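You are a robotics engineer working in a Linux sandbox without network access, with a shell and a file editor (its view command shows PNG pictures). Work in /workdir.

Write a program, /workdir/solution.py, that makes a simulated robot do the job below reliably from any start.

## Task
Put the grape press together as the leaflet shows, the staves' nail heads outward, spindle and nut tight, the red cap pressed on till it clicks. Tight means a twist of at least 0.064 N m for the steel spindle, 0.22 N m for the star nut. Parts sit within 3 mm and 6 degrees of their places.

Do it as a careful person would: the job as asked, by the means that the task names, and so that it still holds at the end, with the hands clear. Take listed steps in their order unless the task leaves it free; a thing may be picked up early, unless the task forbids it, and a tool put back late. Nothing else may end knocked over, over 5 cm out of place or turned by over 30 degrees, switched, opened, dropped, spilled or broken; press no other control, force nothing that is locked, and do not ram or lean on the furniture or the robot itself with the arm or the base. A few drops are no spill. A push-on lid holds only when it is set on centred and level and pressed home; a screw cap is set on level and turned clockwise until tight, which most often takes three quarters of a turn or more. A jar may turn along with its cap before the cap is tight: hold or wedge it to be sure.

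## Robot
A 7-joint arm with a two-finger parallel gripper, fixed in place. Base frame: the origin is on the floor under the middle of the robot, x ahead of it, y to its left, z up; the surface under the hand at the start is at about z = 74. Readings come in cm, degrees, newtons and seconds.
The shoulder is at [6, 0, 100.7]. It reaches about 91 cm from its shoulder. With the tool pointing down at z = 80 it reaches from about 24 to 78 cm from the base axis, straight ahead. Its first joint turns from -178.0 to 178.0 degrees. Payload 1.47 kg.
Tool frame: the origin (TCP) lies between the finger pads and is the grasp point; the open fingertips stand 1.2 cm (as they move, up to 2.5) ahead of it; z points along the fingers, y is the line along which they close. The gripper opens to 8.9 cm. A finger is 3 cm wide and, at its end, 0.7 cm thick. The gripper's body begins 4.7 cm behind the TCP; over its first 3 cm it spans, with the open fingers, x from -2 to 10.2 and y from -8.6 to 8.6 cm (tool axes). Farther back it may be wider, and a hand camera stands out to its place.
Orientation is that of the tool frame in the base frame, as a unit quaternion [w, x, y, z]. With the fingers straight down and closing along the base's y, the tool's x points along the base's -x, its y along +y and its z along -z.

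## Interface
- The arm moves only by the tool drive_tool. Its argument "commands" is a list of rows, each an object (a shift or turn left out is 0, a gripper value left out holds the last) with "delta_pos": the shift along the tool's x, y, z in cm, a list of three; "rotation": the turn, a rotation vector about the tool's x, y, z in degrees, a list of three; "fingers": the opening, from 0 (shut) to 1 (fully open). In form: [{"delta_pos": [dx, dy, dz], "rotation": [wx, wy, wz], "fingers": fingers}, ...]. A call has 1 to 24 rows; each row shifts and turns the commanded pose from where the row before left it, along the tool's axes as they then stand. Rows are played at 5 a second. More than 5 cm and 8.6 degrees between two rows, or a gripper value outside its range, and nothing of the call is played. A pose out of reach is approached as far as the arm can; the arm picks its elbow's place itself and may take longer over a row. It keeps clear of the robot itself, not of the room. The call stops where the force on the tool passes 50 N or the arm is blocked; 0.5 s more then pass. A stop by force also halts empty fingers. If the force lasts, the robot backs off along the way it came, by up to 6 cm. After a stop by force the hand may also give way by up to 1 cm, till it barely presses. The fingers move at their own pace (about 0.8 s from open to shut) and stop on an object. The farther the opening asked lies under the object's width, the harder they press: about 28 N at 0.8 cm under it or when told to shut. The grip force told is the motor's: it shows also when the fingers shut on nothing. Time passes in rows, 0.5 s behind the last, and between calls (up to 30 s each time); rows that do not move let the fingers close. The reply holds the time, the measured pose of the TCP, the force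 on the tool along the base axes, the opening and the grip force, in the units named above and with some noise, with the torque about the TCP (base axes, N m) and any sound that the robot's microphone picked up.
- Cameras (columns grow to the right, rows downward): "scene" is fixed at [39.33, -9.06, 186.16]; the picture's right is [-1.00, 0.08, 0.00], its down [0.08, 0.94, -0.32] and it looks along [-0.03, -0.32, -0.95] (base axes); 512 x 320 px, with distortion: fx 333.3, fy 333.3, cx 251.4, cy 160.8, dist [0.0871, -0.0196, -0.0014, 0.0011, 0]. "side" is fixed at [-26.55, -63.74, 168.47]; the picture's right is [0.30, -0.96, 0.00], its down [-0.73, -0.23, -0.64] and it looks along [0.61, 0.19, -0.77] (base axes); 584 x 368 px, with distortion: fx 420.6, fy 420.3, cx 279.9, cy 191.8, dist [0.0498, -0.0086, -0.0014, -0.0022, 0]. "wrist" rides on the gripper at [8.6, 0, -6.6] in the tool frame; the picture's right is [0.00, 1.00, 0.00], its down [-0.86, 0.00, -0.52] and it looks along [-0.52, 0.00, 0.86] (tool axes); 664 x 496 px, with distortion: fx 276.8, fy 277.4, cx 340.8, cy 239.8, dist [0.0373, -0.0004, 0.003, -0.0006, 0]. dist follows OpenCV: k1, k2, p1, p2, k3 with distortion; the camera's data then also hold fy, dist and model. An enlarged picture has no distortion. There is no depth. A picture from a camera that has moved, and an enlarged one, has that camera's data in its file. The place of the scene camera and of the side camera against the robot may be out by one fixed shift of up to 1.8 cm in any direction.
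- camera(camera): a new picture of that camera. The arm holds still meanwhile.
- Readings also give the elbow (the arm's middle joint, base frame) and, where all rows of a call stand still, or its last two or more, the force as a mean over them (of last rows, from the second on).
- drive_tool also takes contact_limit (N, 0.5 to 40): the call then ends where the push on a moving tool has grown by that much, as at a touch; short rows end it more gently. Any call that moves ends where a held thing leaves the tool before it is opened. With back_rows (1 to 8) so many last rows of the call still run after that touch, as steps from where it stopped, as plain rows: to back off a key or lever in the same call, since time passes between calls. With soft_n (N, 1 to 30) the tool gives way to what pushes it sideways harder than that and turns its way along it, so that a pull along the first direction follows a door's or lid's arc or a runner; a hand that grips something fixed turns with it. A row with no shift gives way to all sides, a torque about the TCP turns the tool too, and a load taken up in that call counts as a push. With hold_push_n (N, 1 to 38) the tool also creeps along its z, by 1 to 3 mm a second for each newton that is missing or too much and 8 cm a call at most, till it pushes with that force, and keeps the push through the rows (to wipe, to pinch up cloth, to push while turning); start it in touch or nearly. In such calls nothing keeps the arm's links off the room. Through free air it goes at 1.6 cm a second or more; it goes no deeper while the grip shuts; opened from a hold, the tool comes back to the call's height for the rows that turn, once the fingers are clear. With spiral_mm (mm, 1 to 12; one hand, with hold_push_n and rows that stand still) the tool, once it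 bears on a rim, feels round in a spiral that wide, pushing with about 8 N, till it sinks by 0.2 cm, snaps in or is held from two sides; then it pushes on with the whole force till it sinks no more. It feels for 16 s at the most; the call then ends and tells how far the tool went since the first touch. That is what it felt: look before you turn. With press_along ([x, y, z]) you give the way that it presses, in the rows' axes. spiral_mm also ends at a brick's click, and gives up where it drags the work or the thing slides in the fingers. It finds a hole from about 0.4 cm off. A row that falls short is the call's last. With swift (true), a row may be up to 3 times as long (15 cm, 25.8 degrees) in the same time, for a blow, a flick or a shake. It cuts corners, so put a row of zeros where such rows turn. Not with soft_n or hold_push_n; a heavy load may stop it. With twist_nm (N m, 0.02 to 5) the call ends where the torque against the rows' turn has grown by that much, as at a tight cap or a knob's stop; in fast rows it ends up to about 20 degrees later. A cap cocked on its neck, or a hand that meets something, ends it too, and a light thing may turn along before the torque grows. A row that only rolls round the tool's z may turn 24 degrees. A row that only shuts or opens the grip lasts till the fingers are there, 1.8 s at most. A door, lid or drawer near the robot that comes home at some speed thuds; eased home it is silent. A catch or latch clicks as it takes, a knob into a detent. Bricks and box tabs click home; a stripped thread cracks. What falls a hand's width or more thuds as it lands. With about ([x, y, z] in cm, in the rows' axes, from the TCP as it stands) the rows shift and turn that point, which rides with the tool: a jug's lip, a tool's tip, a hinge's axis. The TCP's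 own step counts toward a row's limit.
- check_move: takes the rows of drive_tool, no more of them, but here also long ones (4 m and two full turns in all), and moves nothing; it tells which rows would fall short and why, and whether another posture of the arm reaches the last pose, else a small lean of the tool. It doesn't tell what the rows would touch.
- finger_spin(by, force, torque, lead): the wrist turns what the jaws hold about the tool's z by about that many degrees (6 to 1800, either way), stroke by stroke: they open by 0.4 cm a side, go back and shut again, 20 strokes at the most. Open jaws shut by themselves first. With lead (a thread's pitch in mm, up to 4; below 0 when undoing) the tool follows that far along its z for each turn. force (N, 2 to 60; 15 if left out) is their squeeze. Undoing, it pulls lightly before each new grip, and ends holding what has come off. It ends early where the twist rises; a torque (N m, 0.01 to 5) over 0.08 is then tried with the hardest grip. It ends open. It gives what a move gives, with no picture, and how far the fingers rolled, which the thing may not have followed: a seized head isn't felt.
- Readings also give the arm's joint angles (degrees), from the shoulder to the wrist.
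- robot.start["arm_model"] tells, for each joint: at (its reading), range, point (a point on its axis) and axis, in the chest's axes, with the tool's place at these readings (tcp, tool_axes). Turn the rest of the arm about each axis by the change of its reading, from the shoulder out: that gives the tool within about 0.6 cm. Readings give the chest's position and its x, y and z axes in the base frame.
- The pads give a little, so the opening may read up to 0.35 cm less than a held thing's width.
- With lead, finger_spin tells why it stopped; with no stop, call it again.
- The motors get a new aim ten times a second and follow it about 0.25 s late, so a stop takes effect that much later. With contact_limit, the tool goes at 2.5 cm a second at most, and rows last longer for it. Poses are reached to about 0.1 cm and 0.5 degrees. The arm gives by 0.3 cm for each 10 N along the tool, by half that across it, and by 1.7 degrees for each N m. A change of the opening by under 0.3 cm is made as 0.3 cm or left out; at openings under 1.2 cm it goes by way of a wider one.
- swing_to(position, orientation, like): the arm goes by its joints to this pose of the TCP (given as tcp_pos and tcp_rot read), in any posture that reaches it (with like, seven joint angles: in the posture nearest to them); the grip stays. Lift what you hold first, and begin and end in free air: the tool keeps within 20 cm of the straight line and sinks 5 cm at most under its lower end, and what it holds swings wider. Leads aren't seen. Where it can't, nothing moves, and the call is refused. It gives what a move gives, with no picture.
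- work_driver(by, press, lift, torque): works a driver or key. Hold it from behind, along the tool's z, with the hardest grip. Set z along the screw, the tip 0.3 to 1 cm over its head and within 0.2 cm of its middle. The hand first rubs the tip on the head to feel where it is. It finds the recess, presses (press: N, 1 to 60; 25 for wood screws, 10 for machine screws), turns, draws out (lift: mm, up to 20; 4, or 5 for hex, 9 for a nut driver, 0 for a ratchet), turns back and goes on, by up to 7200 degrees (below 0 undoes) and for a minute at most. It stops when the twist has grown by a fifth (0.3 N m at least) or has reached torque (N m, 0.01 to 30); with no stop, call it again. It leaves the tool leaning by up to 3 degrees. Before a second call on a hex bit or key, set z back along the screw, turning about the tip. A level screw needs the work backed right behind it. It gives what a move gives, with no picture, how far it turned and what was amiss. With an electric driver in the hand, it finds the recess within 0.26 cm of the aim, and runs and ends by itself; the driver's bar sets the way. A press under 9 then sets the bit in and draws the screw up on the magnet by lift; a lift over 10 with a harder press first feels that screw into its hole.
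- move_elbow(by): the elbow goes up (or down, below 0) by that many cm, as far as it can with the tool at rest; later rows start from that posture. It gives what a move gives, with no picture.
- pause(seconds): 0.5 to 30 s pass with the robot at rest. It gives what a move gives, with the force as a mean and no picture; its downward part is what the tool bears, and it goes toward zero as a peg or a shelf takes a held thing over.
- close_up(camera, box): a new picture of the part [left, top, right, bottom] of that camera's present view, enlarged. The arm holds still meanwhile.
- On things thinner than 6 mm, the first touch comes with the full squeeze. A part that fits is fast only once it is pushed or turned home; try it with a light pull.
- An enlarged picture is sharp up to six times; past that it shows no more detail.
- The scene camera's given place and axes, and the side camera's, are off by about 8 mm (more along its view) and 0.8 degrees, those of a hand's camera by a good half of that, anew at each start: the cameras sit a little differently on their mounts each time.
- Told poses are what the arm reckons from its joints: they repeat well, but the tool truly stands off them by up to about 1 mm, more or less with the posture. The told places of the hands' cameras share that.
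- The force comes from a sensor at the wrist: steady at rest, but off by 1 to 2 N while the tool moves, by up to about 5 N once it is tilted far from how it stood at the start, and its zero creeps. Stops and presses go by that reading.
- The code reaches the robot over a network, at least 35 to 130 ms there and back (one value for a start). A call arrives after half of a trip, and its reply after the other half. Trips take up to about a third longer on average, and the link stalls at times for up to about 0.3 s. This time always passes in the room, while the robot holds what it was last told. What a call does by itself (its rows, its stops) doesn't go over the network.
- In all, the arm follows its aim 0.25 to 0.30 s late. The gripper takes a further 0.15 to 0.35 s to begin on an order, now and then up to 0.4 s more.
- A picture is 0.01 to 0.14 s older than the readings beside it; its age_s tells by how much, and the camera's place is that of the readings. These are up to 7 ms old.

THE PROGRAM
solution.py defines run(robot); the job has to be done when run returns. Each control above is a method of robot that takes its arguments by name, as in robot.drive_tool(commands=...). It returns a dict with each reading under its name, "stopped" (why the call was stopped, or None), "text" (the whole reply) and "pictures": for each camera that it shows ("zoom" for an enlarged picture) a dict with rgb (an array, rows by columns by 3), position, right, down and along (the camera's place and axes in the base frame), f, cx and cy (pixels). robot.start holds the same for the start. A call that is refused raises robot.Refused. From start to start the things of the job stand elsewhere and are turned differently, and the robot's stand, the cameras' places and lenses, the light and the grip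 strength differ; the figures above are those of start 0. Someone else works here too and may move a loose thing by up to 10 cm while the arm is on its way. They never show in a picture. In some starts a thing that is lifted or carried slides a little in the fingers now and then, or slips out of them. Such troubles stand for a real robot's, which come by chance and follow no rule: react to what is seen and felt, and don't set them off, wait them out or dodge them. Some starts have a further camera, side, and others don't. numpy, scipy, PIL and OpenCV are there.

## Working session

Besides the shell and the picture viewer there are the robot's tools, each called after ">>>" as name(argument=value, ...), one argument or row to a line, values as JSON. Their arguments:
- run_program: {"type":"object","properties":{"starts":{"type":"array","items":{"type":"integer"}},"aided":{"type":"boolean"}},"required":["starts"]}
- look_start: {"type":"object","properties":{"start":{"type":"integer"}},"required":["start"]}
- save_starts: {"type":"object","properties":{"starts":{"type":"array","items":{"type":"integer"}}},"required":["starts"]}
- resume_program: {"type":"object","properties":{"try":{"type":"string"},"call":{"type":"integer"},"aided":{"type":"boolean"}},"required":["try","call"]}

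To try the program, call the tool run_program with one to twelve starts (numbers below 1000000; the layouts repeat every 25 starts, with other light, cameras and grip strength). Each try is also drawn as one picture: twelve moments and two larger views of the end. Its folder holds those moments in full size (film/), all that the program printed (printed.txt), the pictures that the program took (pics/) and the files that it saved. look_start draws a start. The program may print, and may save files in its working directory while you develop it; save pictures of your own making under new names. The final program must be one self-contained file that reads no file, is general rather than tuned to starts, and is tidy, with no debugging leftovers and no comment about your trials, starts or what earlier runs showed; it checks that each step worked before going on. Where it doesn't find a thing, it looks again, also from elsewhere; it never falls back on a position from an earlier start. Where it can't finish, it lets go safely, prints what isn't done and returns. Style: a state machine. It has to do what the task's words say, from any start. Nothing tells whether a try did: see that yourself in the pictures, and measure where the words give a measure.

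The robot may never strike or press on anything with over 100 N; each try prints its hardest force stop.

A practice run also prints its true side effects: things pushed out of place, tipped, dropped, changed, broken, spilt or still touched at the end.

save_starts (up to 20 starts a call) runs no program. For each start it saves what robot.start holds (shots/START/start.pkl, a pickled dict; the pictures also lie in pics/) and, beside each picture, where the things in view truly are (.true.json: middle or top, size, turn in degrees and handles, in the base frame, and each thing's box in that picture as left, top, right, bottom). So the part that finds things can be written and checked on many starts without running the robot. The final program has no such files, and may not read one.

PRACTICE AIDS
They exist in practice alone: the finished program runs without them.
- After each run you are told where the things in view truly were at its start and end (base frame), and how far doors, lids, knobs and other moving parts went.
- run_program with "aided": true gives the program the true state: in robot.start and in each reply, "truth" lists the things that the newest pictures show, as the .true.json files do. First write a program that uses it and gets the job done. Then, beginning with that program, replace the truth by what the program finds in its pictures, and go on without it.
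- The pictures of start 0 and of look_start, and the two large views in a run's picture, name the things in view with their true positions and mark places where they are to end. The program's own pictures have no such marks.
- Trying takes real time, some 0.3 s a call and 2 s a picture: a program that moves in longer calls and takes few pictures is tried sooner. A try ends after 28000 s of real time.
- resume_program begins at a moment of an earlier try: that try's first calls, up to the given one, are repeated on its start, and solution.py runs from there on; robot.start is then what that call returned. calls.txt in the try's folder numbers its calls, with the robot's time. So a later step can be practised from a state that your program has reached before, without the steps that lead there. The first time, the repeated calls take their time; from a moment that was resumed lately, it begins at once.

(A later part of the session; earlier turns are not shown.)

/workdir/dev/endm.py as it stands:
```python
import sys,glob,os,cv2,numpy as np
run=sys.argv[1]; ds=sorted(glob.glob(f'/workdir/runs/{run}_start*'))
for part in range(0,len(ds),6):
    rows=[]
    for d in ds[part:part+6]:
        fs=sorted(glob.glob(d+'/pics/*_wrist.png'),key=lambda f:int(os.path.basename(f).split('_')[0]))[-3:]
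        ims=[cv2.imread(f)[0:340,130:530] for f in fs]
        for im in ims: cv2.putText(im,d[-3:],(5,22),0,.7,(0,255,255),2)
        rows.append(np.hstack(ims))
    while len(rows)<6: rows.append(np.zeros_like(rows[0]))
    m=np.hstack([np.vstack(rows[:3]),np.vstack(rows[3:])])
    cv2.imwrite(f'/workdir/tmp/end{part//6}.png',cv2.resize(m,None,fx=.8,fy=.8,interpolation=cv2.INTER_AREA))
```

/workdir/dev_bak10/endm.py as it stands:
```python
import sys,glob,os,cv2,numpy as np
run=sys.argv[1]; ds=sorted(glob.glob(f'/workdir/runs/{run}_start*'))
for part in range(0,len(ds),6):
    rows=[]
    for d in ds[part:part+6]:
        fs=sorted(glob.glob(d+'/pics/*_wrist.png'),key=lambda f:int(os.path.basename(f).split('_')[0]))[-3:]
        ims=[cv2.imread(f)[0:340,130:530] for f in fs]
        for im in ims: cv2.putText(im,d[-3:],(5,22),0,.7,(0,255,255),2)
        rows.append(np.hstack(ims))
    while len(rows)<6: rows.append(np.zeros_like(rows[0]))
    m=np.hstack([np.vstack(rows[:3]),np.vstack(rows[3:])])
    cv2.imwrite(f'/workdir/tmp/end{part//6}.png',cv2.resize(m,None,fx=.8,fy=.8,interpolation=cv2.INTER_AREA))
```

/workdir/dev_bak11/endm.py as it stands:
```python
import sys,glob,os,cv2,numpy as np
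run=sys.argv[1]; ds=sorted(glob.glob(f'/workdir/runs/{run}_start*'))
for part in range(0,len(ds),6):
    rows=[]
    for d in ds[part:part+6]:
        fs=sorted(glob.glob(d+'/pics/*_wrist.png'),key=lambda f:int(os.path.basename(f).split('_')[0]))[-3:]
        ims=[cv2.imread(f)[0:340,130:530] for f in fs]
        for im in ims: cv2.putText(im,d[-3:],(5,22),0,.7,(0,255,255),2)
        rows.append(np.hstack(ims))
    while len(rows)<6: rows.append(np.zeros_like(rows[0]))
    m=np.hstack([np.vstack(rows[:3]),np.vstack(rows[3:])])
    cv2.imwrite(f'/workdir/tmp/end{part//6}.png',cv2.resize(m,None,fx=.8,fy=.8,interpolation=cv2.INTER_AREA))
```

View /workdir/tmp/end0.png

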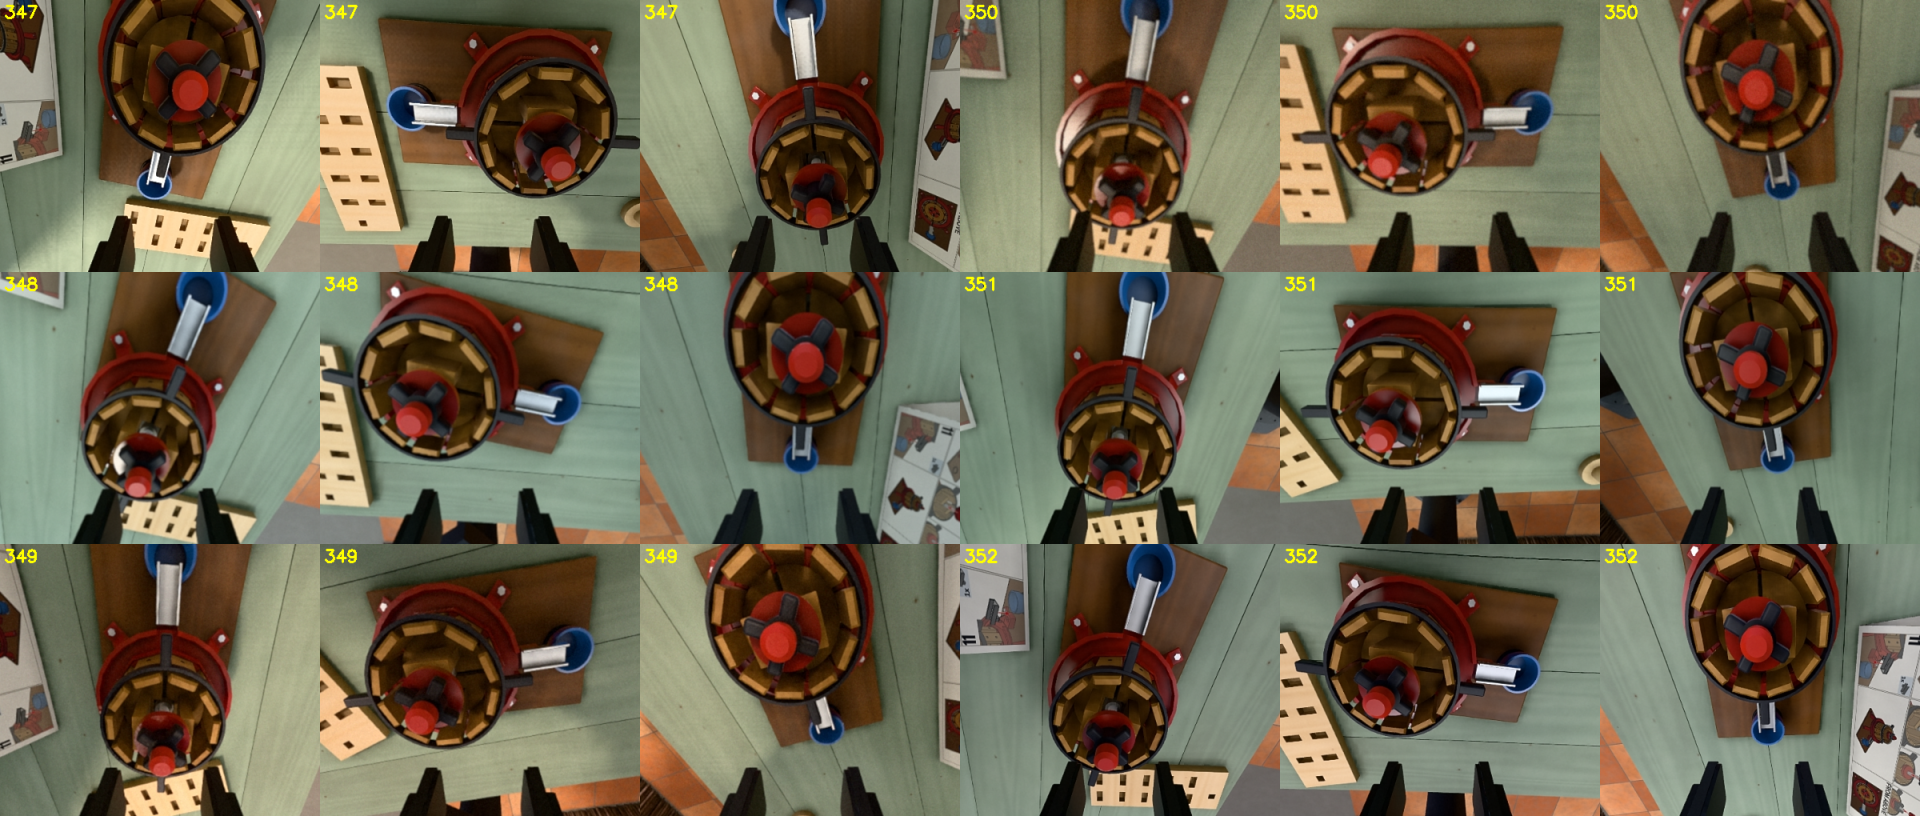

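View /workdir/tmp/end1.png

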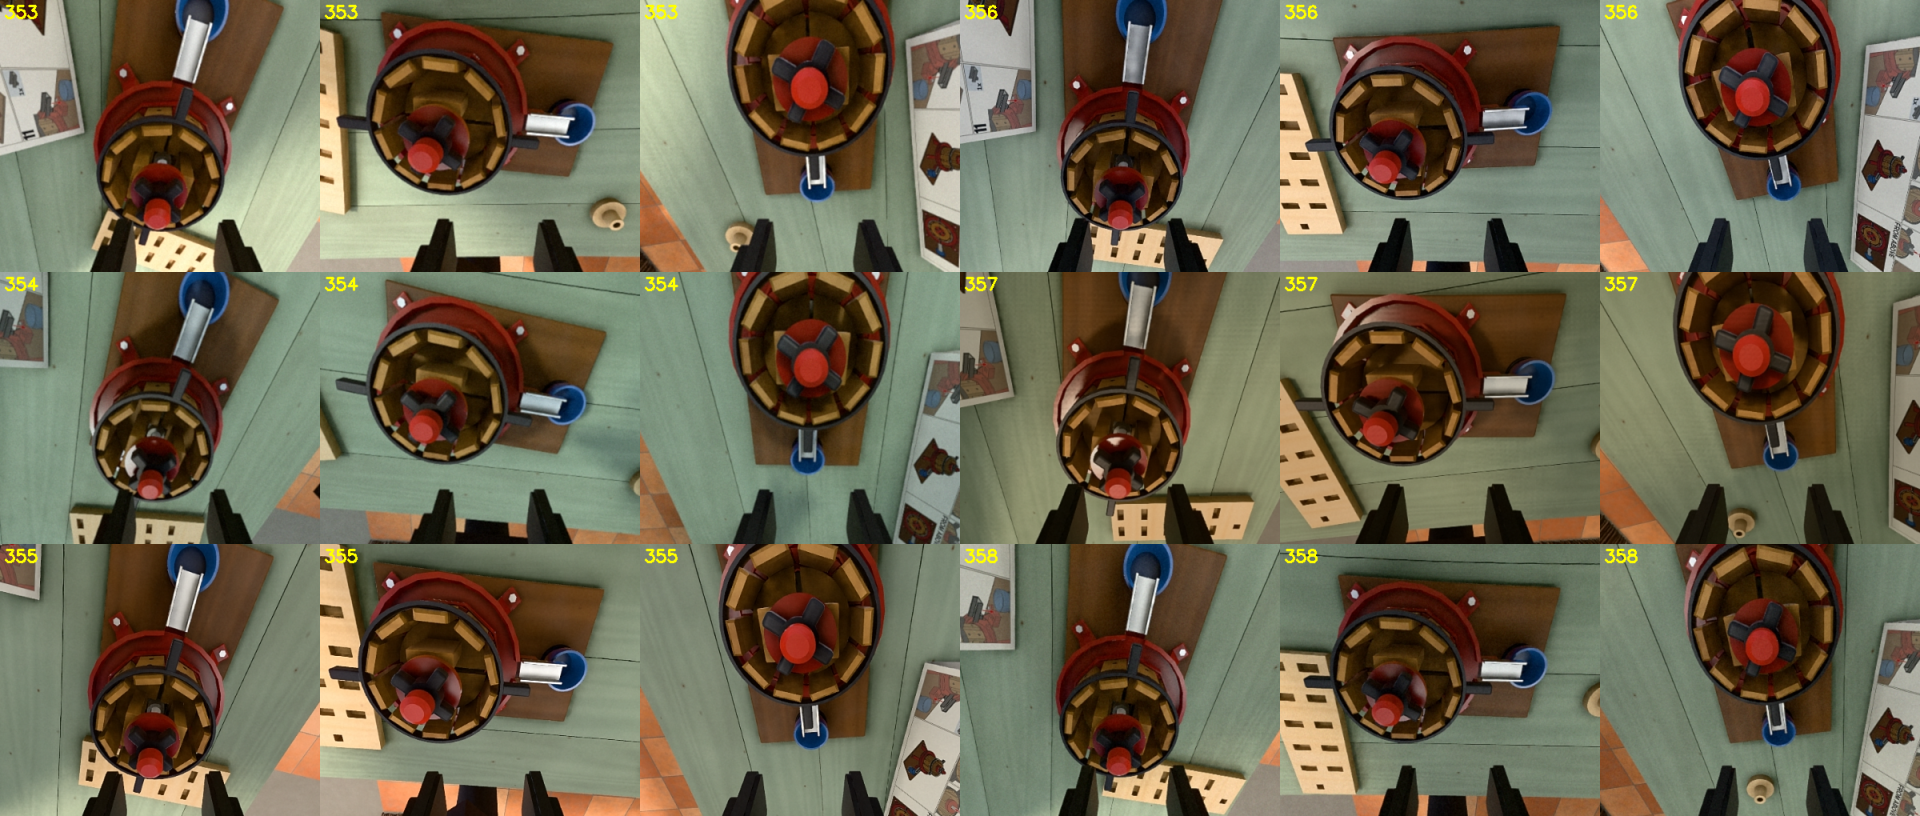

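>>> run_program(
  starts=[359,360,361,362,363,364,365,366,367,368,369,370],
)

```text
start 359: the program ran to its end; ended at 975 s after 585 calls; force stops 0; side effects: none; picture: runs/059_start359/film.png
truly, at the start (base frame, cm): press pan middle [39.5, 47.7, 78.3], turned -44.0 degrees; oak stave middle [8.6, 60.7, 79.2], turned -47.0 degrees; oak stave middle [12.3, 64.1, 79.2], turned -47.0 degrees; oak stave middle [15.9, 67.5, 79.2], turned -47.0 degrees; oak stave middle [19.6, 71.0, 79.2], turned -47.0 degrees; oak stave middle [23.2, 74.4, 79.2], turned -47.0 degrees; oak stave middle [12.0, 57.1, 79.2], turned -47.0 degrees; oak stave middle [15.7, 60.5, 79.2], turned -47.0 degrees; oak stave middle [19.3, 63.9, 79.2], turned -47.0 degrees; oak stave middle [23.0, 67.3, 79.2], turned -47.0 degrees; oak stave middle [26.6, 70.7, 79.2], turned -47.0 degrees; drain grid middle [65.0, 31.1, 75.7], turned -50.0 degrees; iron hoop middle [21.3, 39.0, 74.7], turned -41.0 degrees; pressing board middle [55.7, 25.5, 78.0], turned -41.0 degrees; pressing board middle [75.1, 20.1, 78.0], turned -1.0 degrees; thrust plate middle [35.1, 20.0, 74.5], turned 166.0 degrees
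truly, at the end (base frame, cm): press pan middle [39.5, 47.7, 78.3], turned -44.0 degrees; oak stave middle [36.9, 56.9, 85.4], turned 172.0 degrees; oak stave middle [33.3, 56.2, 85.4], turned -152.0 degrees; oak stave middle [30.8, 53.7, 85.4], turned -116.0 degrees; oak stave middle [30.3, 50.1, 85.4], turned -80.0 degrees; oak stave middle [32.0, 47.0, 85.4], turned -44.0 degrees; oak stave middle [40.1, 55.3, 85.4], turned 136.0 degrees; oak stave middle [41.8, 52.1, 85.4], turned 100.0 degrees; oak stave middle [41.2, 48.6, 85.4], turned 64.0 degrees; oak stave middle [38.7, 46.0, 85.4], turned 28.0 degrees; oak stave middle [35.2, 45.4, 85.4], turned -8.0 degrees; drain grid middle [36.0, 51.1, 82.7], turned 11.0 degrees; iron hoop middle [36.1, 51.1, 88.9], turned -45.0 degrees; pressing board middle [37.8, 53.0, 86.6], turned -44.0 degrees; pressing board middle [34.2, 49.3, 86.6], turned 135.0 degrees; thrust plate middle [36.1, 51.2, 91.1], turned -178.0 degrees
The press is put together.

start 360: the program ran to its end; ended at 1169 s after 654 calls; force stops 0; side effects: none; picture: runs/059_start360/film.png
truly, at the start (base frame, cm): press pan middle [45.0, 54.4, 78.3], turned -41.0 degrees; oak stave middle [13.8, 60.5, 79.2], turned -45.0 degrees; oak stave middle [17.3, 64.0, 79.2], turned -45.0 degrees; oak stave middle [20.8, 67.5, 79.2], turned -45.0 degrees; oak stave middle [24.4, 71.1, 79.2], turned -45.0 degrees; oak stave middle [27.9, 74.6, 79.2], turned -45.0 degrees; oak stave middle [17.3, 56.9, 79.2], turned -45.0 degrees; oak stave middle [20.8, 60.5, 79.2], turned -45.0 degrees; oak stave middle [24.4, 64.0, 79.2], turned -45.0 degrees; oak stave middle [27.9, 67.5, 79.2], turned -45.0 degrees; oak stave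 middle [31.5, 71.1, 79.2], turned -45.0 degrees; drain grid middle [65.1, 37.5, 75.7], turned -18.0 degrees; iron hoop middle [25.2, 42.9, 74.7], turned -41.0 degrees; pressing board middle [58.4, 25.3, 78.0], turned -176.0 degrees; pressing board middle [71.6, 14.3, 78.0], turned -140.0 degrees; thrust plate middle [40.9, 16.7, 74.5], turned -30.0 degrees
truly, at the end (base frame, cm): press pan middle [41.9, 49.5, 78.3], turned -40.0 degrees; oak stave middle [38.6, 58.4, 85.4], turned 176.0 degrees; oak stave middle [35.1, 57.5, 85.4], turned -148.0 degrees; oak stave middle [32.8, 54.8, 85.4], turned -112.0 degrees; oak stave middle [32.6, 51.2, 85.4], turned -76.0 degrees; oak stave middle [34.4, 48.1, 85.4], turned -40.0 degrees; oak stave middle [42.0, 57.1, 85.4], turned 140.0 degrees; oak stave middle [43.8, 54.0, 85.4], turned 104.0 degrees; oak stave middle [43.5, 50.4, 85.4], turned 68.0 degrees; oak stave middle [41.2, 47.7, 85.4], turned 32.0 degrees; oak stave middle [37.8, 46.8, 85.4], turned -4.0 degrees; drain grid middle [38.2, 52.7, 82.7], turned 2.0 degrees; iron hoop middle [38.1, 52.7, 88.9], turned -40.0 degrees; pressing board middle [39.9, 54.8, 86.6], turned -40.0 degrees; pressing board middle [36.4, 50.5, 86.6], turned 140.0 degrees; thrust plate middle [38.2, 52.6, 91.1], turned -11.0 degrees
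The press is put together.

start 361: the program ran to its end; ended at 1167 s after 659 calls; force stops 0; side effects: none; picture: runs/059_start361/film.png
truly, at the start (base frame, cm): press pan middle [57.5, 33.3, 78.3], turned -43.0 degrees; oak stave middle [27.0, 48.6, 79.2], turned -34.0 degrees; oak stave middle [29.8, 52.8, 79.2], turned -34.0 degrees; oak stave middle [32.6, 56.9, 79.2], turned -34.0 degrees; oak stave middle [35.3, 61.1, 79.2], turned -34.0 degrees; oak stave middle [38.1, 65.2, 79.2], turned -34.0 degrees; oak stave middle [31.1, 45.8, 79.2], turned -34.0 degrees; oak stave middle [33.9, 50.0, 79.2], turned -34.0 degrees; oak stave middle [36.7, 54.1, 79.2], turned -34.0 degrees; oak stave middle [39.5, 58.3, 79.2], turned -34.0 degrees; oak stave middle [42.3, 62.4, 79.2], turned -34.0 degrees; drain grid middle [75.6, 20.6, 75.7], turned -48.0 degrees; iron hoop middle [34.8, 25.2, 74.7], turned -43.0 degrees; pressing board middle [67.5, 11.2, 78.0], turned -54.0 degrees; pressing board middle [84.7, 10.0, 78.0], turned 71.0 degrees; thrust plate middle [46.7, 15.5, 74.5], turned -87.0 degrees
truly, at the end (base frame, cm): press pan middle [57.5, 33.3, 78.3], turned -43.0 degrees; oak stave middle [59.7, 37.7, 85.4], turned 102.0 degrees; oak stave middle [59.2, 34.2, 85.4], turned 66.0 degrees; oak stave middle [56.8, 31.5, 85.4], turned 29.0 degrees; oak stave middle [53.3, 30.8, 85.4], turned -7.0 degrees; oak stave middle [50.0, 32.3, 85.4], turned -43.0 degrees; oak stave middle [57.9, 40.9, 85.4], turned 137.0 degrees; oak stave middle [54.6, 42.3, 85.4], turned 173.0 degrees; oak stave middle [51.1, 41.6, 85.4], turned -150.0 degrees; oak stave middle [48.7, 39.0, 85.4], turned -114.0 degrees; oak stave middle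 [48.3, 35.5, 85.4], turned -79.0 degrees; drain grid middle [54.0, 36.6, 82.7], turned -30.0 degrees; iron hoop middle [54.1, 36.6, 88.9], turned -43.0 degrees; pressing board middle [55.9, 38.6, 86.6], turned -43.0 degrees; pressing board middle [52.1, 34.6, 86.6], turned 137.0 degrees; thrust plate middle [54.0, 36.6, 91.1], turned -69.0 degrees
Trouble in 'grasp': the fingers missed the cap
The press is put together.

start 362: the program ran to its end; ended at 1269 s after 711 calls; force stops 0; side effects: none; picture: runs/059_start362/film.png
truly, at the start (base frame, cm): press pan middle [70.4, 0.6, 78.3], turned -89.0 degrees; oak stave middle [51.0, 28.2, 79.2], turned -89.0 degrees; oak stave middle [56.0, 28.3, 79.2], turned -89.0 degrees; oak stave middle [61.0, 28.4, 79.2], turned -89.0 degrees; oak stave middle [66.0, 28.4, 79.2], turned -89.0 degrees; oak stave middle [71.0, 28.5, 79.2], turned -89.0 degrees; oak stave middle [51.0, 23.2, 79.2], turned -89.0 degrees; oak stave middle [56.0, 23.3, 79.2], turned -89.0 degrees; oak stave middle [61.0, 23.4, 79.2], turned -89.0 degrees; oak stave middle [66.0, 23.4, 79.2], turned -89.0 degrees; oak stave middle [71.0, 23.5, 79.2], turned -89.0 degrees; drain grid middle [74.7, -30.0, 75.7], turned -94.0 degrees; iron hoop middle [47.7, 5.7, 74.7], turned -88.0 degrees; pressing board middle [61.9, -33.2, 78.0], turned 48.0 degrees; pressing board middle [63.9, -44.0, 78.0], turned -167.0 degrees; thrust plate middle [52.3, -13.9, 74.5], turned -119.0 degrees
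truly, at the end (base frame, cm): press pan middle [67.2, 0.4, 78.3], turned -89.0 degrees; oak stave middle [71.8, 8.8, 85.4], turned 127.0 degrees; oak stave middle [68.9, 10.8, 85.4], turned 162.0 degrees; oak stave middle [65.3, 10.9, 85.4], turned -161.0 degrees; oak stave middle [62.4, 8.7, 85.4], turned -126.0 degrees; oak stave middle [61.4, 5.3, 85.4], turned -89.0 degrees; oak stave middle [73.0, 5.4, 85.4], turned 91.0 degrees; oak stave middle [71.9, 2.0, 85.4], turned 55.0 degrees; oak stave middle [69.0, -0.1, 85.4], turned 19.0 degrees; oak stave middle [65.5, -0.2, 85.4], turned -17.0 degrees; oak stave middle [62.5, 1.9, 85.4], turned -53.0 degrees; drain grid middle [67.2, 5.3, 82.7], turned -62.0 degrees; iron hoop middle [67.1, 5.4, 88.9], turned -90.0 degrees; pressing board middle [69.9, 5.4, 86.6], turned -89.0 degrees; pressing board middle [64.5, 5.3, 86.6], turned 91.0 degrees; thrust plate middle [67.2, 5.3, 91.1], turned -107.0 degrees
The press is put together.

start 363: the program ran to its end; ended at 1048 s after 613 calls; force stops 0; side effects: none; picture: runs/059_start363/film.png
truly, at the start (base frame, cm): press pan middle [59.6, -12.7, 78.3], turned -102.0 degrees; oak stave middle [42.7, 17.6, 79.2], turned -89.0 degrees; oak stave middle [47.7, 17.7, 79.2], turned -89.0 degrees; oak stave middle [52.7, 17.8, 79.2], turned -89.0 degrees; oak stave middle [57.7, 17.8, 79.2], turned -89.0 degrees; oak stave middle [62.7, 17.9, 79.2], turned -89.0 degrees; oak stave middle [42.8, 12.6, 79.2], turned -89.0 degrees; oak stave middle [47.8, 12.7, 79.2], turned -89.0 degrees; oak stave middle [52.8, 12.8, 79.2], turned -89.0 degrees; oak stave middle [57.8, 12.8, 79.2], turned -89.0 degrees; oak stave middle [62.8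, 12.9, 79.2], turned -89.0 degrees; drain grid middle [69.5, -38.1, 75.7], turned 169.0 degrees; iron hoop middle [37.7, -2.1, 74.7], turned -89.0 degrees; pressing board middle [51.0, -36.5, 78.0], turned -88.0 degrees; pressing board middle [67.0, -56.1, 78.0], turned -28.0 degrees; thrust plate middle [39.5, -22.3, 74.5], turned 10.0 degrees
truly, at the end (base frame, cm): press pan middle [59.6, -12.7, 78.3], turned -102.0 degrees; oak stave middle [66.0, -5.5, 85.4], turned 114.0 degrees; oak stave middle [63.5, -2.9, 85.4], turned 150.0 degrees; oak stave middle [60.0, -2.2, 85.4], turned -174.0 degrees; oak stave middle [56.7, -3.6, 85.4], turned -138.0 degrees; oak stave middle [55.0, -6.7, 85.4], turned -102.0 degrees; oak stave middle [66.4, -9.2, 85.4], turned 78.0 degrees; oak stave middle [64.5, -12.3, 85.4], turned 42.0 degrees; oak stave middle [61.2, -13.7, 85.4], turned 6.0 degrees; oak stave middle [57.7, -12.9, 85.4], turned -30.0 degrees; oak stave middle [55.3, -10.2, 85.4], turned -67.0 degrees; drain grid middle [60.6, -7.9, 82.7], turned -174.0 degrees; iron hoop middle [60.7, -7.9, 88.9], turned 78.0 degrees; pressing board middle [63.4, -8.5, 86.6], turned -102.0 degrees; pressing board middle [58.0, -7.3, 86.6], turned 78.0 degrees; thrust plate middle [60.7, -7.9, 91.1], turned 28.0 degrees
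The press is put together.

start 364: the program ran to its end; ended at 1192 s after 686 calls; force stops 0; side effects: none; picture: runs/059_start364/film.png
truly, at the start (base frame, cm): press pan middle [54.0, 44.0, 78.3], turned -44.0 degrees; oak stave middle [16.3, 50.0, 79.2], turned -42.0 degrees; oak stave middle [19.7, 53.7, 79.2], turned -42.0 degrees; oak stave middle [23.0, 57.4, 79.2], turned -42.0 degrees; oak stave middle [26.4, 61.2, 79.2], turned -42.0 degrees; oak stave middle [29.7, 64.9, 79.2], turned -42.0 degrees; oak stave middle [20.0, 46.7, 79.2], turned -42.0 degrees; oak stave middle [23.4, 50.4, 79.2], turned -42.0 degrees; oak stave middle [26.7, 54.1, 79.2], turned -42.0 degrees; oak stave middle [30.1, 57.8, 79.2], turned -42.0 degrees; oak stave middle [33.4, 61.5, 79.2], turned -42.0 degrees; drain grid middle [74.3, 30.6, 75.7], turned -60.0 degrees; iron hoop middle [34.1, 35.1, 74.7], turned -46.0 degrees; pressing board middle [68.1, 21.9, 78.0], turned -49.0 degrees; pressing board middle [84.1, 11.9, 78.0], turned 76.0 degrees; thrust plate middle [49.1, 18.6, 74.5], turned 118.0 degrees
truly, at the end (base frame, cm): press pan middle [51.8, 41.7, 78.3], turned -43.0 degrees; oak stave middle [49.0, 50.8, 85.4], turned 172.0 degrees; oak stave middle [45.5, 50.1, 85.4], turned -152.0 degrees; oak stave middle [43.0, 47.5, 85.4], turned -116.0 degrees; oak stave middle [42.5, 44.0, 85.4], turned -79.0 degrees; oak stave middle [44.2, 40.8, 85.4], turned -43.0 degrees; oak stave middle [52.3, 49.3, 85.4], turned 137.0 degrees; oak stave middle [54.0, 46.1, 85.4], turned 101.0 degrees; oak stave middle [53.5, 42.6, 85.4], turned 65.0 degrees; oak stave middle [51.1, 40.0, 85.4], turned 29.0 degrees; oak stave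 middle [47.5, 39.3, 85.4], turned -7.0 degrees; drain grid middle [48.2, 45.1, 82.7], turned -23.0 degrees; iron hoop middle [48.2, 45.0, 88.9], turned -43.0 degrees; pressing board middle [50.2, 47.1, 86.6], turned -44.0 degrees; pressing board middle [46.3, 43.0, 86.6], turned 137.0 degrees; thrust plate middle [48.3, 45.1, 91.1], turned 134.0 degrees
Trouble in 'grasp': the fingers missed the cap
The press is put together.

start 365: the program ran to its end; ended at 1069 s after 621 calls; force stops 0; side effects: none; picture: runs/059_start365/film.png
truly, at the start (base frame, cm): press pan middle [31.0, 49.7, 78.3], turned -43.0 degrees; oak stave middle [-2.4, 57.3, 79.2], turned -51.0 degrees; oak stave middle [1.4, 60.5, 79.2], turned -51.0 degrees; oak stave middle [5.3, 63.6, 79.2], turned -51.0 degrees; oak stave middle [9.2, 66.8, 79.2], turned -51.0 degrees; oak stave middle [13.0, 70.0, 79.2], turned -51.0 degrees; oak stave middle [0.7, 53.4, 79.2], turned -51.0 degrees; oak stave middle [4.6, 56.6, 79.2], turned -51.0 degrees; oak stave middle [8.5, 59.8, 79.2], turned -51.0 degrees; oak stave middle [12.3, 62.9, 79.2], turned -51.0 degrees; oak stave middle [16.2, 66.1, 79.2], turned -51.0 degrees; drain grid middle [53.0, 39.5, 75.7], turned -30.0 degrees; iron hoop middle [13.8, 38.3, 74.7], turned -42.0 degrees; pressing board middle [47.7, 4.6, 78.0], turned -162.0 degrees; pressing board middle [60.1, 29.5, 78.0], turned 60.0 degrees; thrust plate middle [29.1, 28.9, 74.5], turned -50.0 degrees
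truly, at the end (base frame, cm): press pan middle [31.0, 49.7, 78.3], turned -43.0 degrees; oak stave middle [24.7, 58.1, 85.4], turned -150.0 degrees; oak stave middle [22.2, 55.5, 85.4], turned -115.0 degrees; oak stave middle [21.8, 52.0, 85.4], turned -79.0 degrees; oak stave middle [30.2, 48.0, 85.4], turned 29.0 degrees; oak stave middle [26.7, 47.3, 85.4], turned -7.0 degrees; oak stave middle [28.1, 58.8, 85.4], turned 173.0 degrees; oak stave middle [31.4, 57.2, 85.4], turned 137.0 degrees; oak stave middle [33.2, 54.2, 85.4], turned 101.0 degrees; oak stave middle [32.7, 50.6, 85.4], turned 65.0 degrees; oak stave middle [23.4, 48.9, 85.4], turned -43.0 degrees; drain grid middle [27.5, 53.0, 82.7], turned -6.0 degrees; iron hoop middle [27.4, 53.1, 88.9], turned -43.0 degrees; pressing board middle [29.3, 55.0, 86.6], turned -43.0 degrees; pressing board middle [25.7, 51.0, 86.6], turned 137.0 degrees; thrust plate middle [27.4, 53.0, 91.1], turned -54.0 degrees
The press is put together.

start 366: the program ran to its end; ended at 1081 s after 626 calls; force stops 0; side effects: none; picture: runs/059_start366/film.png
truly, at the start (base frame, cm): press pan middle [66.0, -0.5, 78.3], turned -89.0 degrees; oak stave middle [44.7, 27.8, 79.2], turned -86.0 degrees; oak stave middle [49.7, 28.1, 79.2], turned -86.0 degrees; oak stave middle [54.7, 28.4, 79.2], turned -86.0 degrees; oak stave middle [59.6, 28.7, 79.2], turned -86.0 degrees; oak stave middle [64.6, 29.0, 79.2], turned -86.0 degrees; oak stave middle [45.0, 22.8, 79.2], turned -86.0 degrees; oak stave middle [50.0, 23.1, 79.2], turned -86.0 degrees; oak stave middle [55.0, 23.4, 79.2], turned -86.0 degrees; oak stave middle [59.9, 23.8, 79.2], turned -86.0 degrees; oak stave middle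 [64.9, 24.1, 79.2], turned -86.0 degrees; drain grid middle [67.3, -23.0, 75.7], turned -174.0 degrees; iron hoop middle [43.3, 6.2, 74.7], turned -86.0 degrees; pressing board middle [54.9, -30.0, 78.0], turned -73.0 degrees; pressing board middle [65.8, -39.5, 78.0], turned 8.0 degrees; thrust plate middle [48.6, -9.4, 74.5], turned -108.0 degrees
truly, at the end (base frame, cm): press pan middle [66.0, -0.5, 78.3], turned -89.0 degrees; oak stave middle [70.6, 7.9, 85.4], turned 127.0 degrees; oak stave middle [67.6, 9.9, 85.4], turned 163.0 degrees; oak stave middle [64.1, 9.8, 85.4], turned -161.0 degrees; oak stave middle [61.2, 7.7, 85.4], turned -124.0 degrees; oak stave middle [60.2, 4.3, 85.4], turned -89.0 degrees; oak stave middle [71.7, 4.4, 85.4], turned 92.0 degrees; oak stave middle [70.7, 1.0, 85.4], turned 55.0 degrees; oak stave middle [67.8, -1.1, 85.4], turned 19.0 degrees; oak stave middle [64.3, -1.2, 85.4], turned -17.0 degrees; oak stave middle [61.3, 0.9, 85.4], turned -53.0 degrees; drain grid middle [66.0, 4.4, 82.7], turned -142.0 degrees; iron hoop middle [66.0, 4.5, 88.9], turned -89.0 degrees; pressing board middle [68.7, 4.5, 86.6], turned -89.0 degrees; pressing board middle [63.4, 4.4, 86.6], turned 91.0 degrees; thrust plate middle [66.0, 4.3, 91.1], turned -98.0 degrees
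The press is put together.

start 367: the program ran to its end; ended at 993 s after 573 calls; force stops 0; side effects: none; picture: runs/059_start367/film.png
truly, at the start (base frame, cm): press pan middle [64.3, -8.7, 78.3], turned -83.0 degrees; oak stave middle [58.0, 23.2, 79.2], turned -93.0 degrees; oak stave middle [63.0, 22.9, 79.2], turned -93.0 degrees; oak stave middle [68.0, 22.7, 79.2], turned -93.0 degrees; oak stave middle [73.0, 22.4, 79.2], turned -93.0 degrees; oak stave middle [78.0, 22.2, 79.2], turned -93.0 degrees; oak stave middle [57.7, 18.2, 79.2], turned -93.0 degrees; oak stave middle [62.7, 17.9, 79.2], turned -93.0 degrees; oak stave middle [67.7, 17.7, 79.2], turned -93.0 degrees; oak stave middle [72.7, 17.4, 79.2], turned -93.0 degrees; oak stave middle [77.7, 17.2, 79.2], turned -93.0 degrees; drain grid middle [70.7, -35.2, 75.7], turned 44.0 degrees; iron hoop middle [41.8, 2.3, 74.7], turned -88.0 degrees; pressing board middle [54.0, -31.8, 78.0], turned 173.0 degrees; pressing board middle [64.5, -52.5, 78.0], turned 66.0 degrees; thrust plate middle [45.7, -21.0, 74.5], turned -44.0 degrees
truly, at the end (base frame, cm): press pan middle [64.3, -8.7, 78.3], turned -83.0 degrees; oak stave middle [68.8, -6.7, 85.4], turned 61.0 degrees; oak stave middle [66.2, -9.1, 85.4], turned 25.0 degrees; oak stave middle [62.6, -9.5, 85.4], turned -12.0 degrees; oak stave middle [59.5, -7.7, 85.4], turned -47.0 degrees; oak stave middle [58.0, -4.5, 85.4], turned -83.0 degrees; oak stave middle [69.6, -3.2, 85.4], turned 97.0 degrees; oak stave middle [68.0, 0.1, 85.4], turned 133.0 degrees; oak stave middle [64.9, 1.8, 85.4], turned 169.0 degrees; oak stave middle [61.3, 1.4, 85.4], turned -155.0 degrees; oak stave middle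 [58.7, -1.0, 85.4], turned -119.0 degrees; drain grid middle [63.8, -3.8, 82.7], turned 81.0 degrees; iron hoop middle [63.8, -3.9, 88.9], turned 97.0 degrees; pressing board middle [66.5, -3.5, 86.6], turned -83.0 degrees; pressing board middle [61.1, -4.1, 86.6], turned 97.0 degrees; thrust plate middle [63.8, -3.9, 91.1], turned -7.0 degrees
The press is put together.

start 368: the program ran to its end; ended at 1102 s after 626 calls; force stops 0; side effects: none; picture: runs/059_start368/film.png
truly, at the start (base frame, cm): press pan middle [65.5, -15.9, 78.3], turned -89.0 degrees; oak stave middle [45.3, 12.1, 79.2], turned -88.0 degrees; oak stave middle [50.3, 12.3, 79.2], turned -88.0 degrees; oak stave middle [55.3, 12.4, 79.2], turned -88.0 degrees; oak stave middle [60.3, 12.6, 79.2], turned -88.0 degrees; oak stave middle [65.3, 12.8, 79.2], turned -88.0 degrees; oak stave middle [45.5, 7.1, 79.2], turned -88.0 degrees; oak stave middle [50.5, 7.3, 79.2], turned -88.0 degrees; oak stave middle [55.5, 7.4, 79.2], turned -88.0 degrees; oak stave middle [60.5, 7.6, 79.2], turned -88.0 degrees; oak stave middle [65.5, 7.8, 79.2], turned -88.0 degrees; drain grid middle [63.5, -45.7, 75.7], turned 2.0 degrees; iron hoop middle [42.8, -9.6, 74.7], turned -85.0 degrees; pressing board middle [50.6, -39.8, 78.0], turned -76.0 degrees; pressing board middle [68.5, -60.8, 78.0], turned 128.0 degrees; thrust plate middle [47.4, -26.5, 74.5], turned -32.0 degrees
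truly, at the end (base frame, cm): press pan middle [65.5, -15.9, 78.3], turned -89.0 degrees; oak stave middle [70.2, -14.4, 85.4], turned 55.0 degrees; oak stave middle [67.3, -16.5, 85.4], turned 19.0 degrees; oak stave middle [63.8, -16.6, 85.4], turned -17.0 degrees; oak stave middle [60.8, -14.5, 85.4], turned -53.0 degrees; oak stave middle [59.7, -11.1, 85.4], turned -89.0 degrees; oak stave middle [71.4, -11.0, 85.4], turned 91.0 degrees; oak stave middle [70.2, -7.5, 85.4], turned 127.0 degrees; oak stave middle [67.2, -5.5, 85.4], turned 162.0 degrees; oak stave middle [63.6, -5.5, 85.4], turned -161.0 degrees; oak stave middle [60.7, -7.7, 85.4], turned -125.0 degrees; drain grid middle [65.5, -11.0, 82.7], turned 13.0 degrees; iron hoop middle [65.5, -11.1, 88.9], turned -89.0 degrees; pressing board middle [68.3, -11.0, 86.6], turned -90.0 degrees; pressing board middle [62.9, -11.1, 86.6], turned 91.0 degrees; thrust plate middle [65.5, -11.1, 91.1], turned 1.0 degrees
Trouble in 'carry': it slipped out of the fingers
The press is put together.

start 369: the program ran to its end; ended at 1032 s after 607 calls; force stops 0; side effects: none; picture: runs/059_start369/film.png
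truly, at the start (base frame, cm): press pan middle [69.9, 0.4, 78.3], turned -104.0 degrees; oak stave middle [48.9, 28.6, 79.2], turned -94.0 degrees; oak stave middle [53.9, 28.2, 79.2], turned -94.0 degrees; oak stave middle [58.9, 27.9, 79.2], turned -94.0 degrees; oak stave middle [63.9, 27.6, 79.2], turned -94.0 degrees; oak stave middle [68.9, 27.2, 79.2], turned -94.0 degrees; oak stave middle [48.6, 23.6, 79.2], turned -94.0 degrees; oak stave middle [53.6, 23.2, 79.2], turned -94.0 degrees; oak stave middle [58.6, 22.9, 79.2], turned -94.0 degrees; oak stave middle [63.6, 22.6, 79.2], turned -94.0 degrees; oak stave middle [68.6, 22.2, 79.2], turned -94.0 degrees; drain grid middle [76.9, -25.4, 75.7], turned 22.0 degrees; iron hoop middle [48.0, 6.5, 74.7], turned -93.0 degrees; pressing board middle [61.8, -27.6, 78.0], turned -121.0 degrees; pressing board middle [65.1, -37.8, 78.0], turned -4.0 degrees; thrust plate middle [44.1, -12.4, 74.5], turned 100.0 degrees
truly, at the end (base frame, cm): press pan middle [66.3, 0.6, 78.3], turned -106.0 degrees; oak stave middle [73.2, 3.7, 85.4], turned 74.0 degrees; oak stave middle [71.2, 0.7, 85.4], turned 38.0 degrees; oak stave middle [67.8, -0.5, 85.4], turned 2.0 degrees; oak stave middle [64.4, 0.4, 85.4], turned -33.0 degrees; oak stave middle [62.1, 3.3, 85.4], turned -70.0 degrees; oak stave middle [73.0, 7.3, 85.4], turned 110.0 degrees; oak stave middle [70.8, 10.1, 85.4], turned 147.0 degrees; oak stave middle [67.4, 11.1, 85.4], turned -178.0 degrees; oak stave middle [64.0, 9.8, 85.4], turned -141.0 degrees; oak stave middle [62.0, 6.8, 85.4], turned -106.0 degrees; drain grid middle [67.6, 5.3, 82.7], turned 37.0 degrees; iron hoop middle [67.6, 5.3, 88.9], turned -105.0 degrees; pressing board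 middle [70.2, 4.5, 86.6], turned -105.0 degrees; pressing board middle [65.2, 6.0, 86.6], turned 75.0 degrees; thrust plate middle [67.7, 5.3, 91.1], turned 94.0 degrees
The press is put together.

start 370: the program ran to its end; ended at 1151 s after 654 calls; force stops 0; side effects: none; picture: runs/059_start370/film.png
truly, at the start (base frame, cm): press pan middle [49.8, 42.0, 78.3], turned -50.0 degrees; oak stave middle [14.4, 50.6, 79.2], turned -41.0 degrees; oak stave middle [17.7, 54.4, 79.2], turned -41.0 degrees; oak stave middle [21.0, 58.2, 79.2], turned -41.0 degrees; oak stave middle [24.2, 61.9, 79.2], turned -41.0 degrees; oak stave middle [27.5, 65.7, 79.2], turned -41.0 degrees; oak stave middle [18.2, 47.3, 79.2], turned -41.0 degrees; oak stave middle [21.5, 51.1, 79.2], turned -41.0 degrees; oak stave middle [24.7, 54.9, 79.2], turned -41.0 degrees; oak stave middle [28.0, 58.7, 79.2], turned -41.0 degrees; oak stave middle [31.3, 62.5, 79.2], turned -41.0 degrees; drain grid middle [71.0, 27.5, 75.7], turned -58.0 degrees; iron hoop middle [27.6, 32.1, 74.7], turned 160.0 degrees; pressing board middle [56.6, 16.7, 78.0], turned -56.0 degrees; pressing board middle [82.1, 17.5, 78.0], turned -22.0 degrees; thrust plate middle [43.2, 18.0, 74.5], turned 155.0 degrees
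truly, at the end (base frame, cm): press pan middle [49.8, 42.0, 78.3], turned -50.0 degrees; oak stave middle [48.0, 51.4, 85.4], turned 166.0 degrees; oak stave middle [44.5, 51.1, 85.4], turned -158.0 degrees; oak stave middle [41.7, 48.8, 85.4], turned -121.0 degrees; oak stave middle [40.9, 45.3, 85.4], turned -86.0 degrees; oak stave middle [42.2, 42.0, 85.4], turned -50.0 degrees; oak stave middle [51.1, 49.5, 85.4], turned 131.0 degrees; oak stave middle [52.5, 46.2, 85.4], turned 94.0 degrees; oak stave middle [51.6, 42.7, 85.4], turned 58.0 degrees; oak stave middle [48.8, 40.4, 85.4], turned 22.0 degrees; oak stave middle [45.3, 40.1, 85.4], turned -14.0 degrees; drain grid middle [46.6, 45.8, 82.7], turned -47.0 degrees; iron hoop middle [46.8, 45.7, 88.9], turned -49.0 degrees; pressing board middle [48.8, 47.5, 86.6], turned -50.0 degrees; pressing board middle [44.5, 44.1, 86.6], turned 130.0 degrees; thrust plate middle [46.6, 45.8, 91.1], turned 165.0 degrees
Trouble in 'carry': it slipped out of the fingers
The press is put together.
```

```bash
cd /workdir && cmp solution.py final_e.py && echo same && python dev/endm.py 059; ls tmp/end*.png; wc -l solution.py
```

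```text
same
tmp/end0.png
tmp/end1.png
2487 solution.py
```

View /workdir/tmp/end0.png

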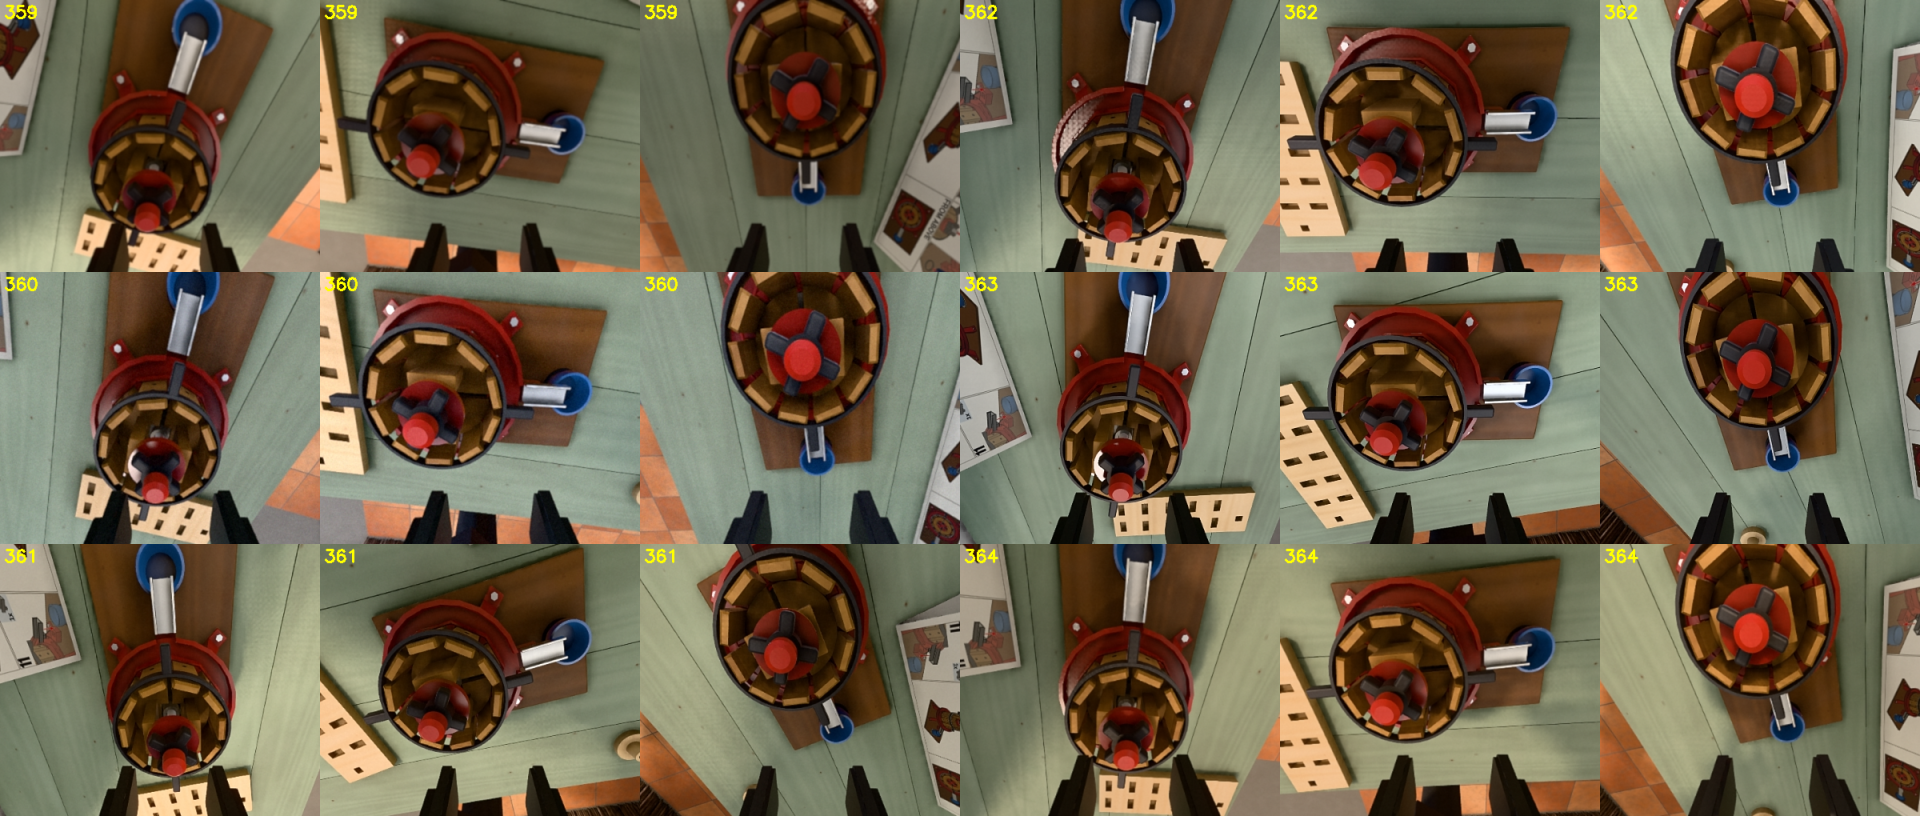

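View /workdir/tmp/end1.png

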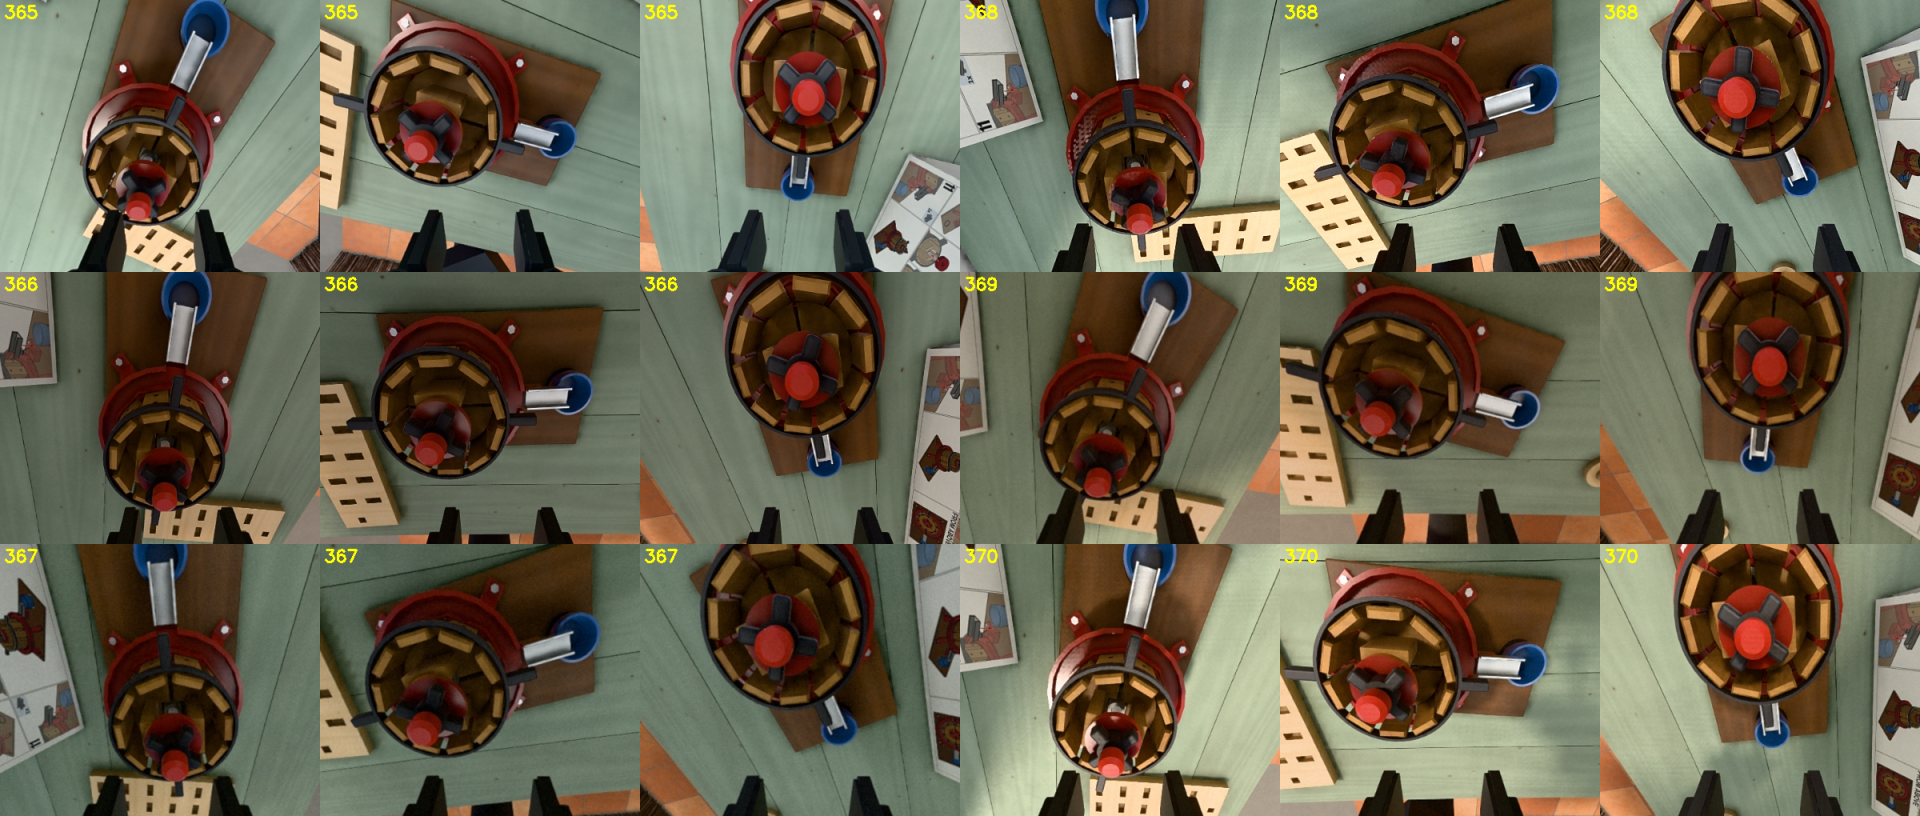

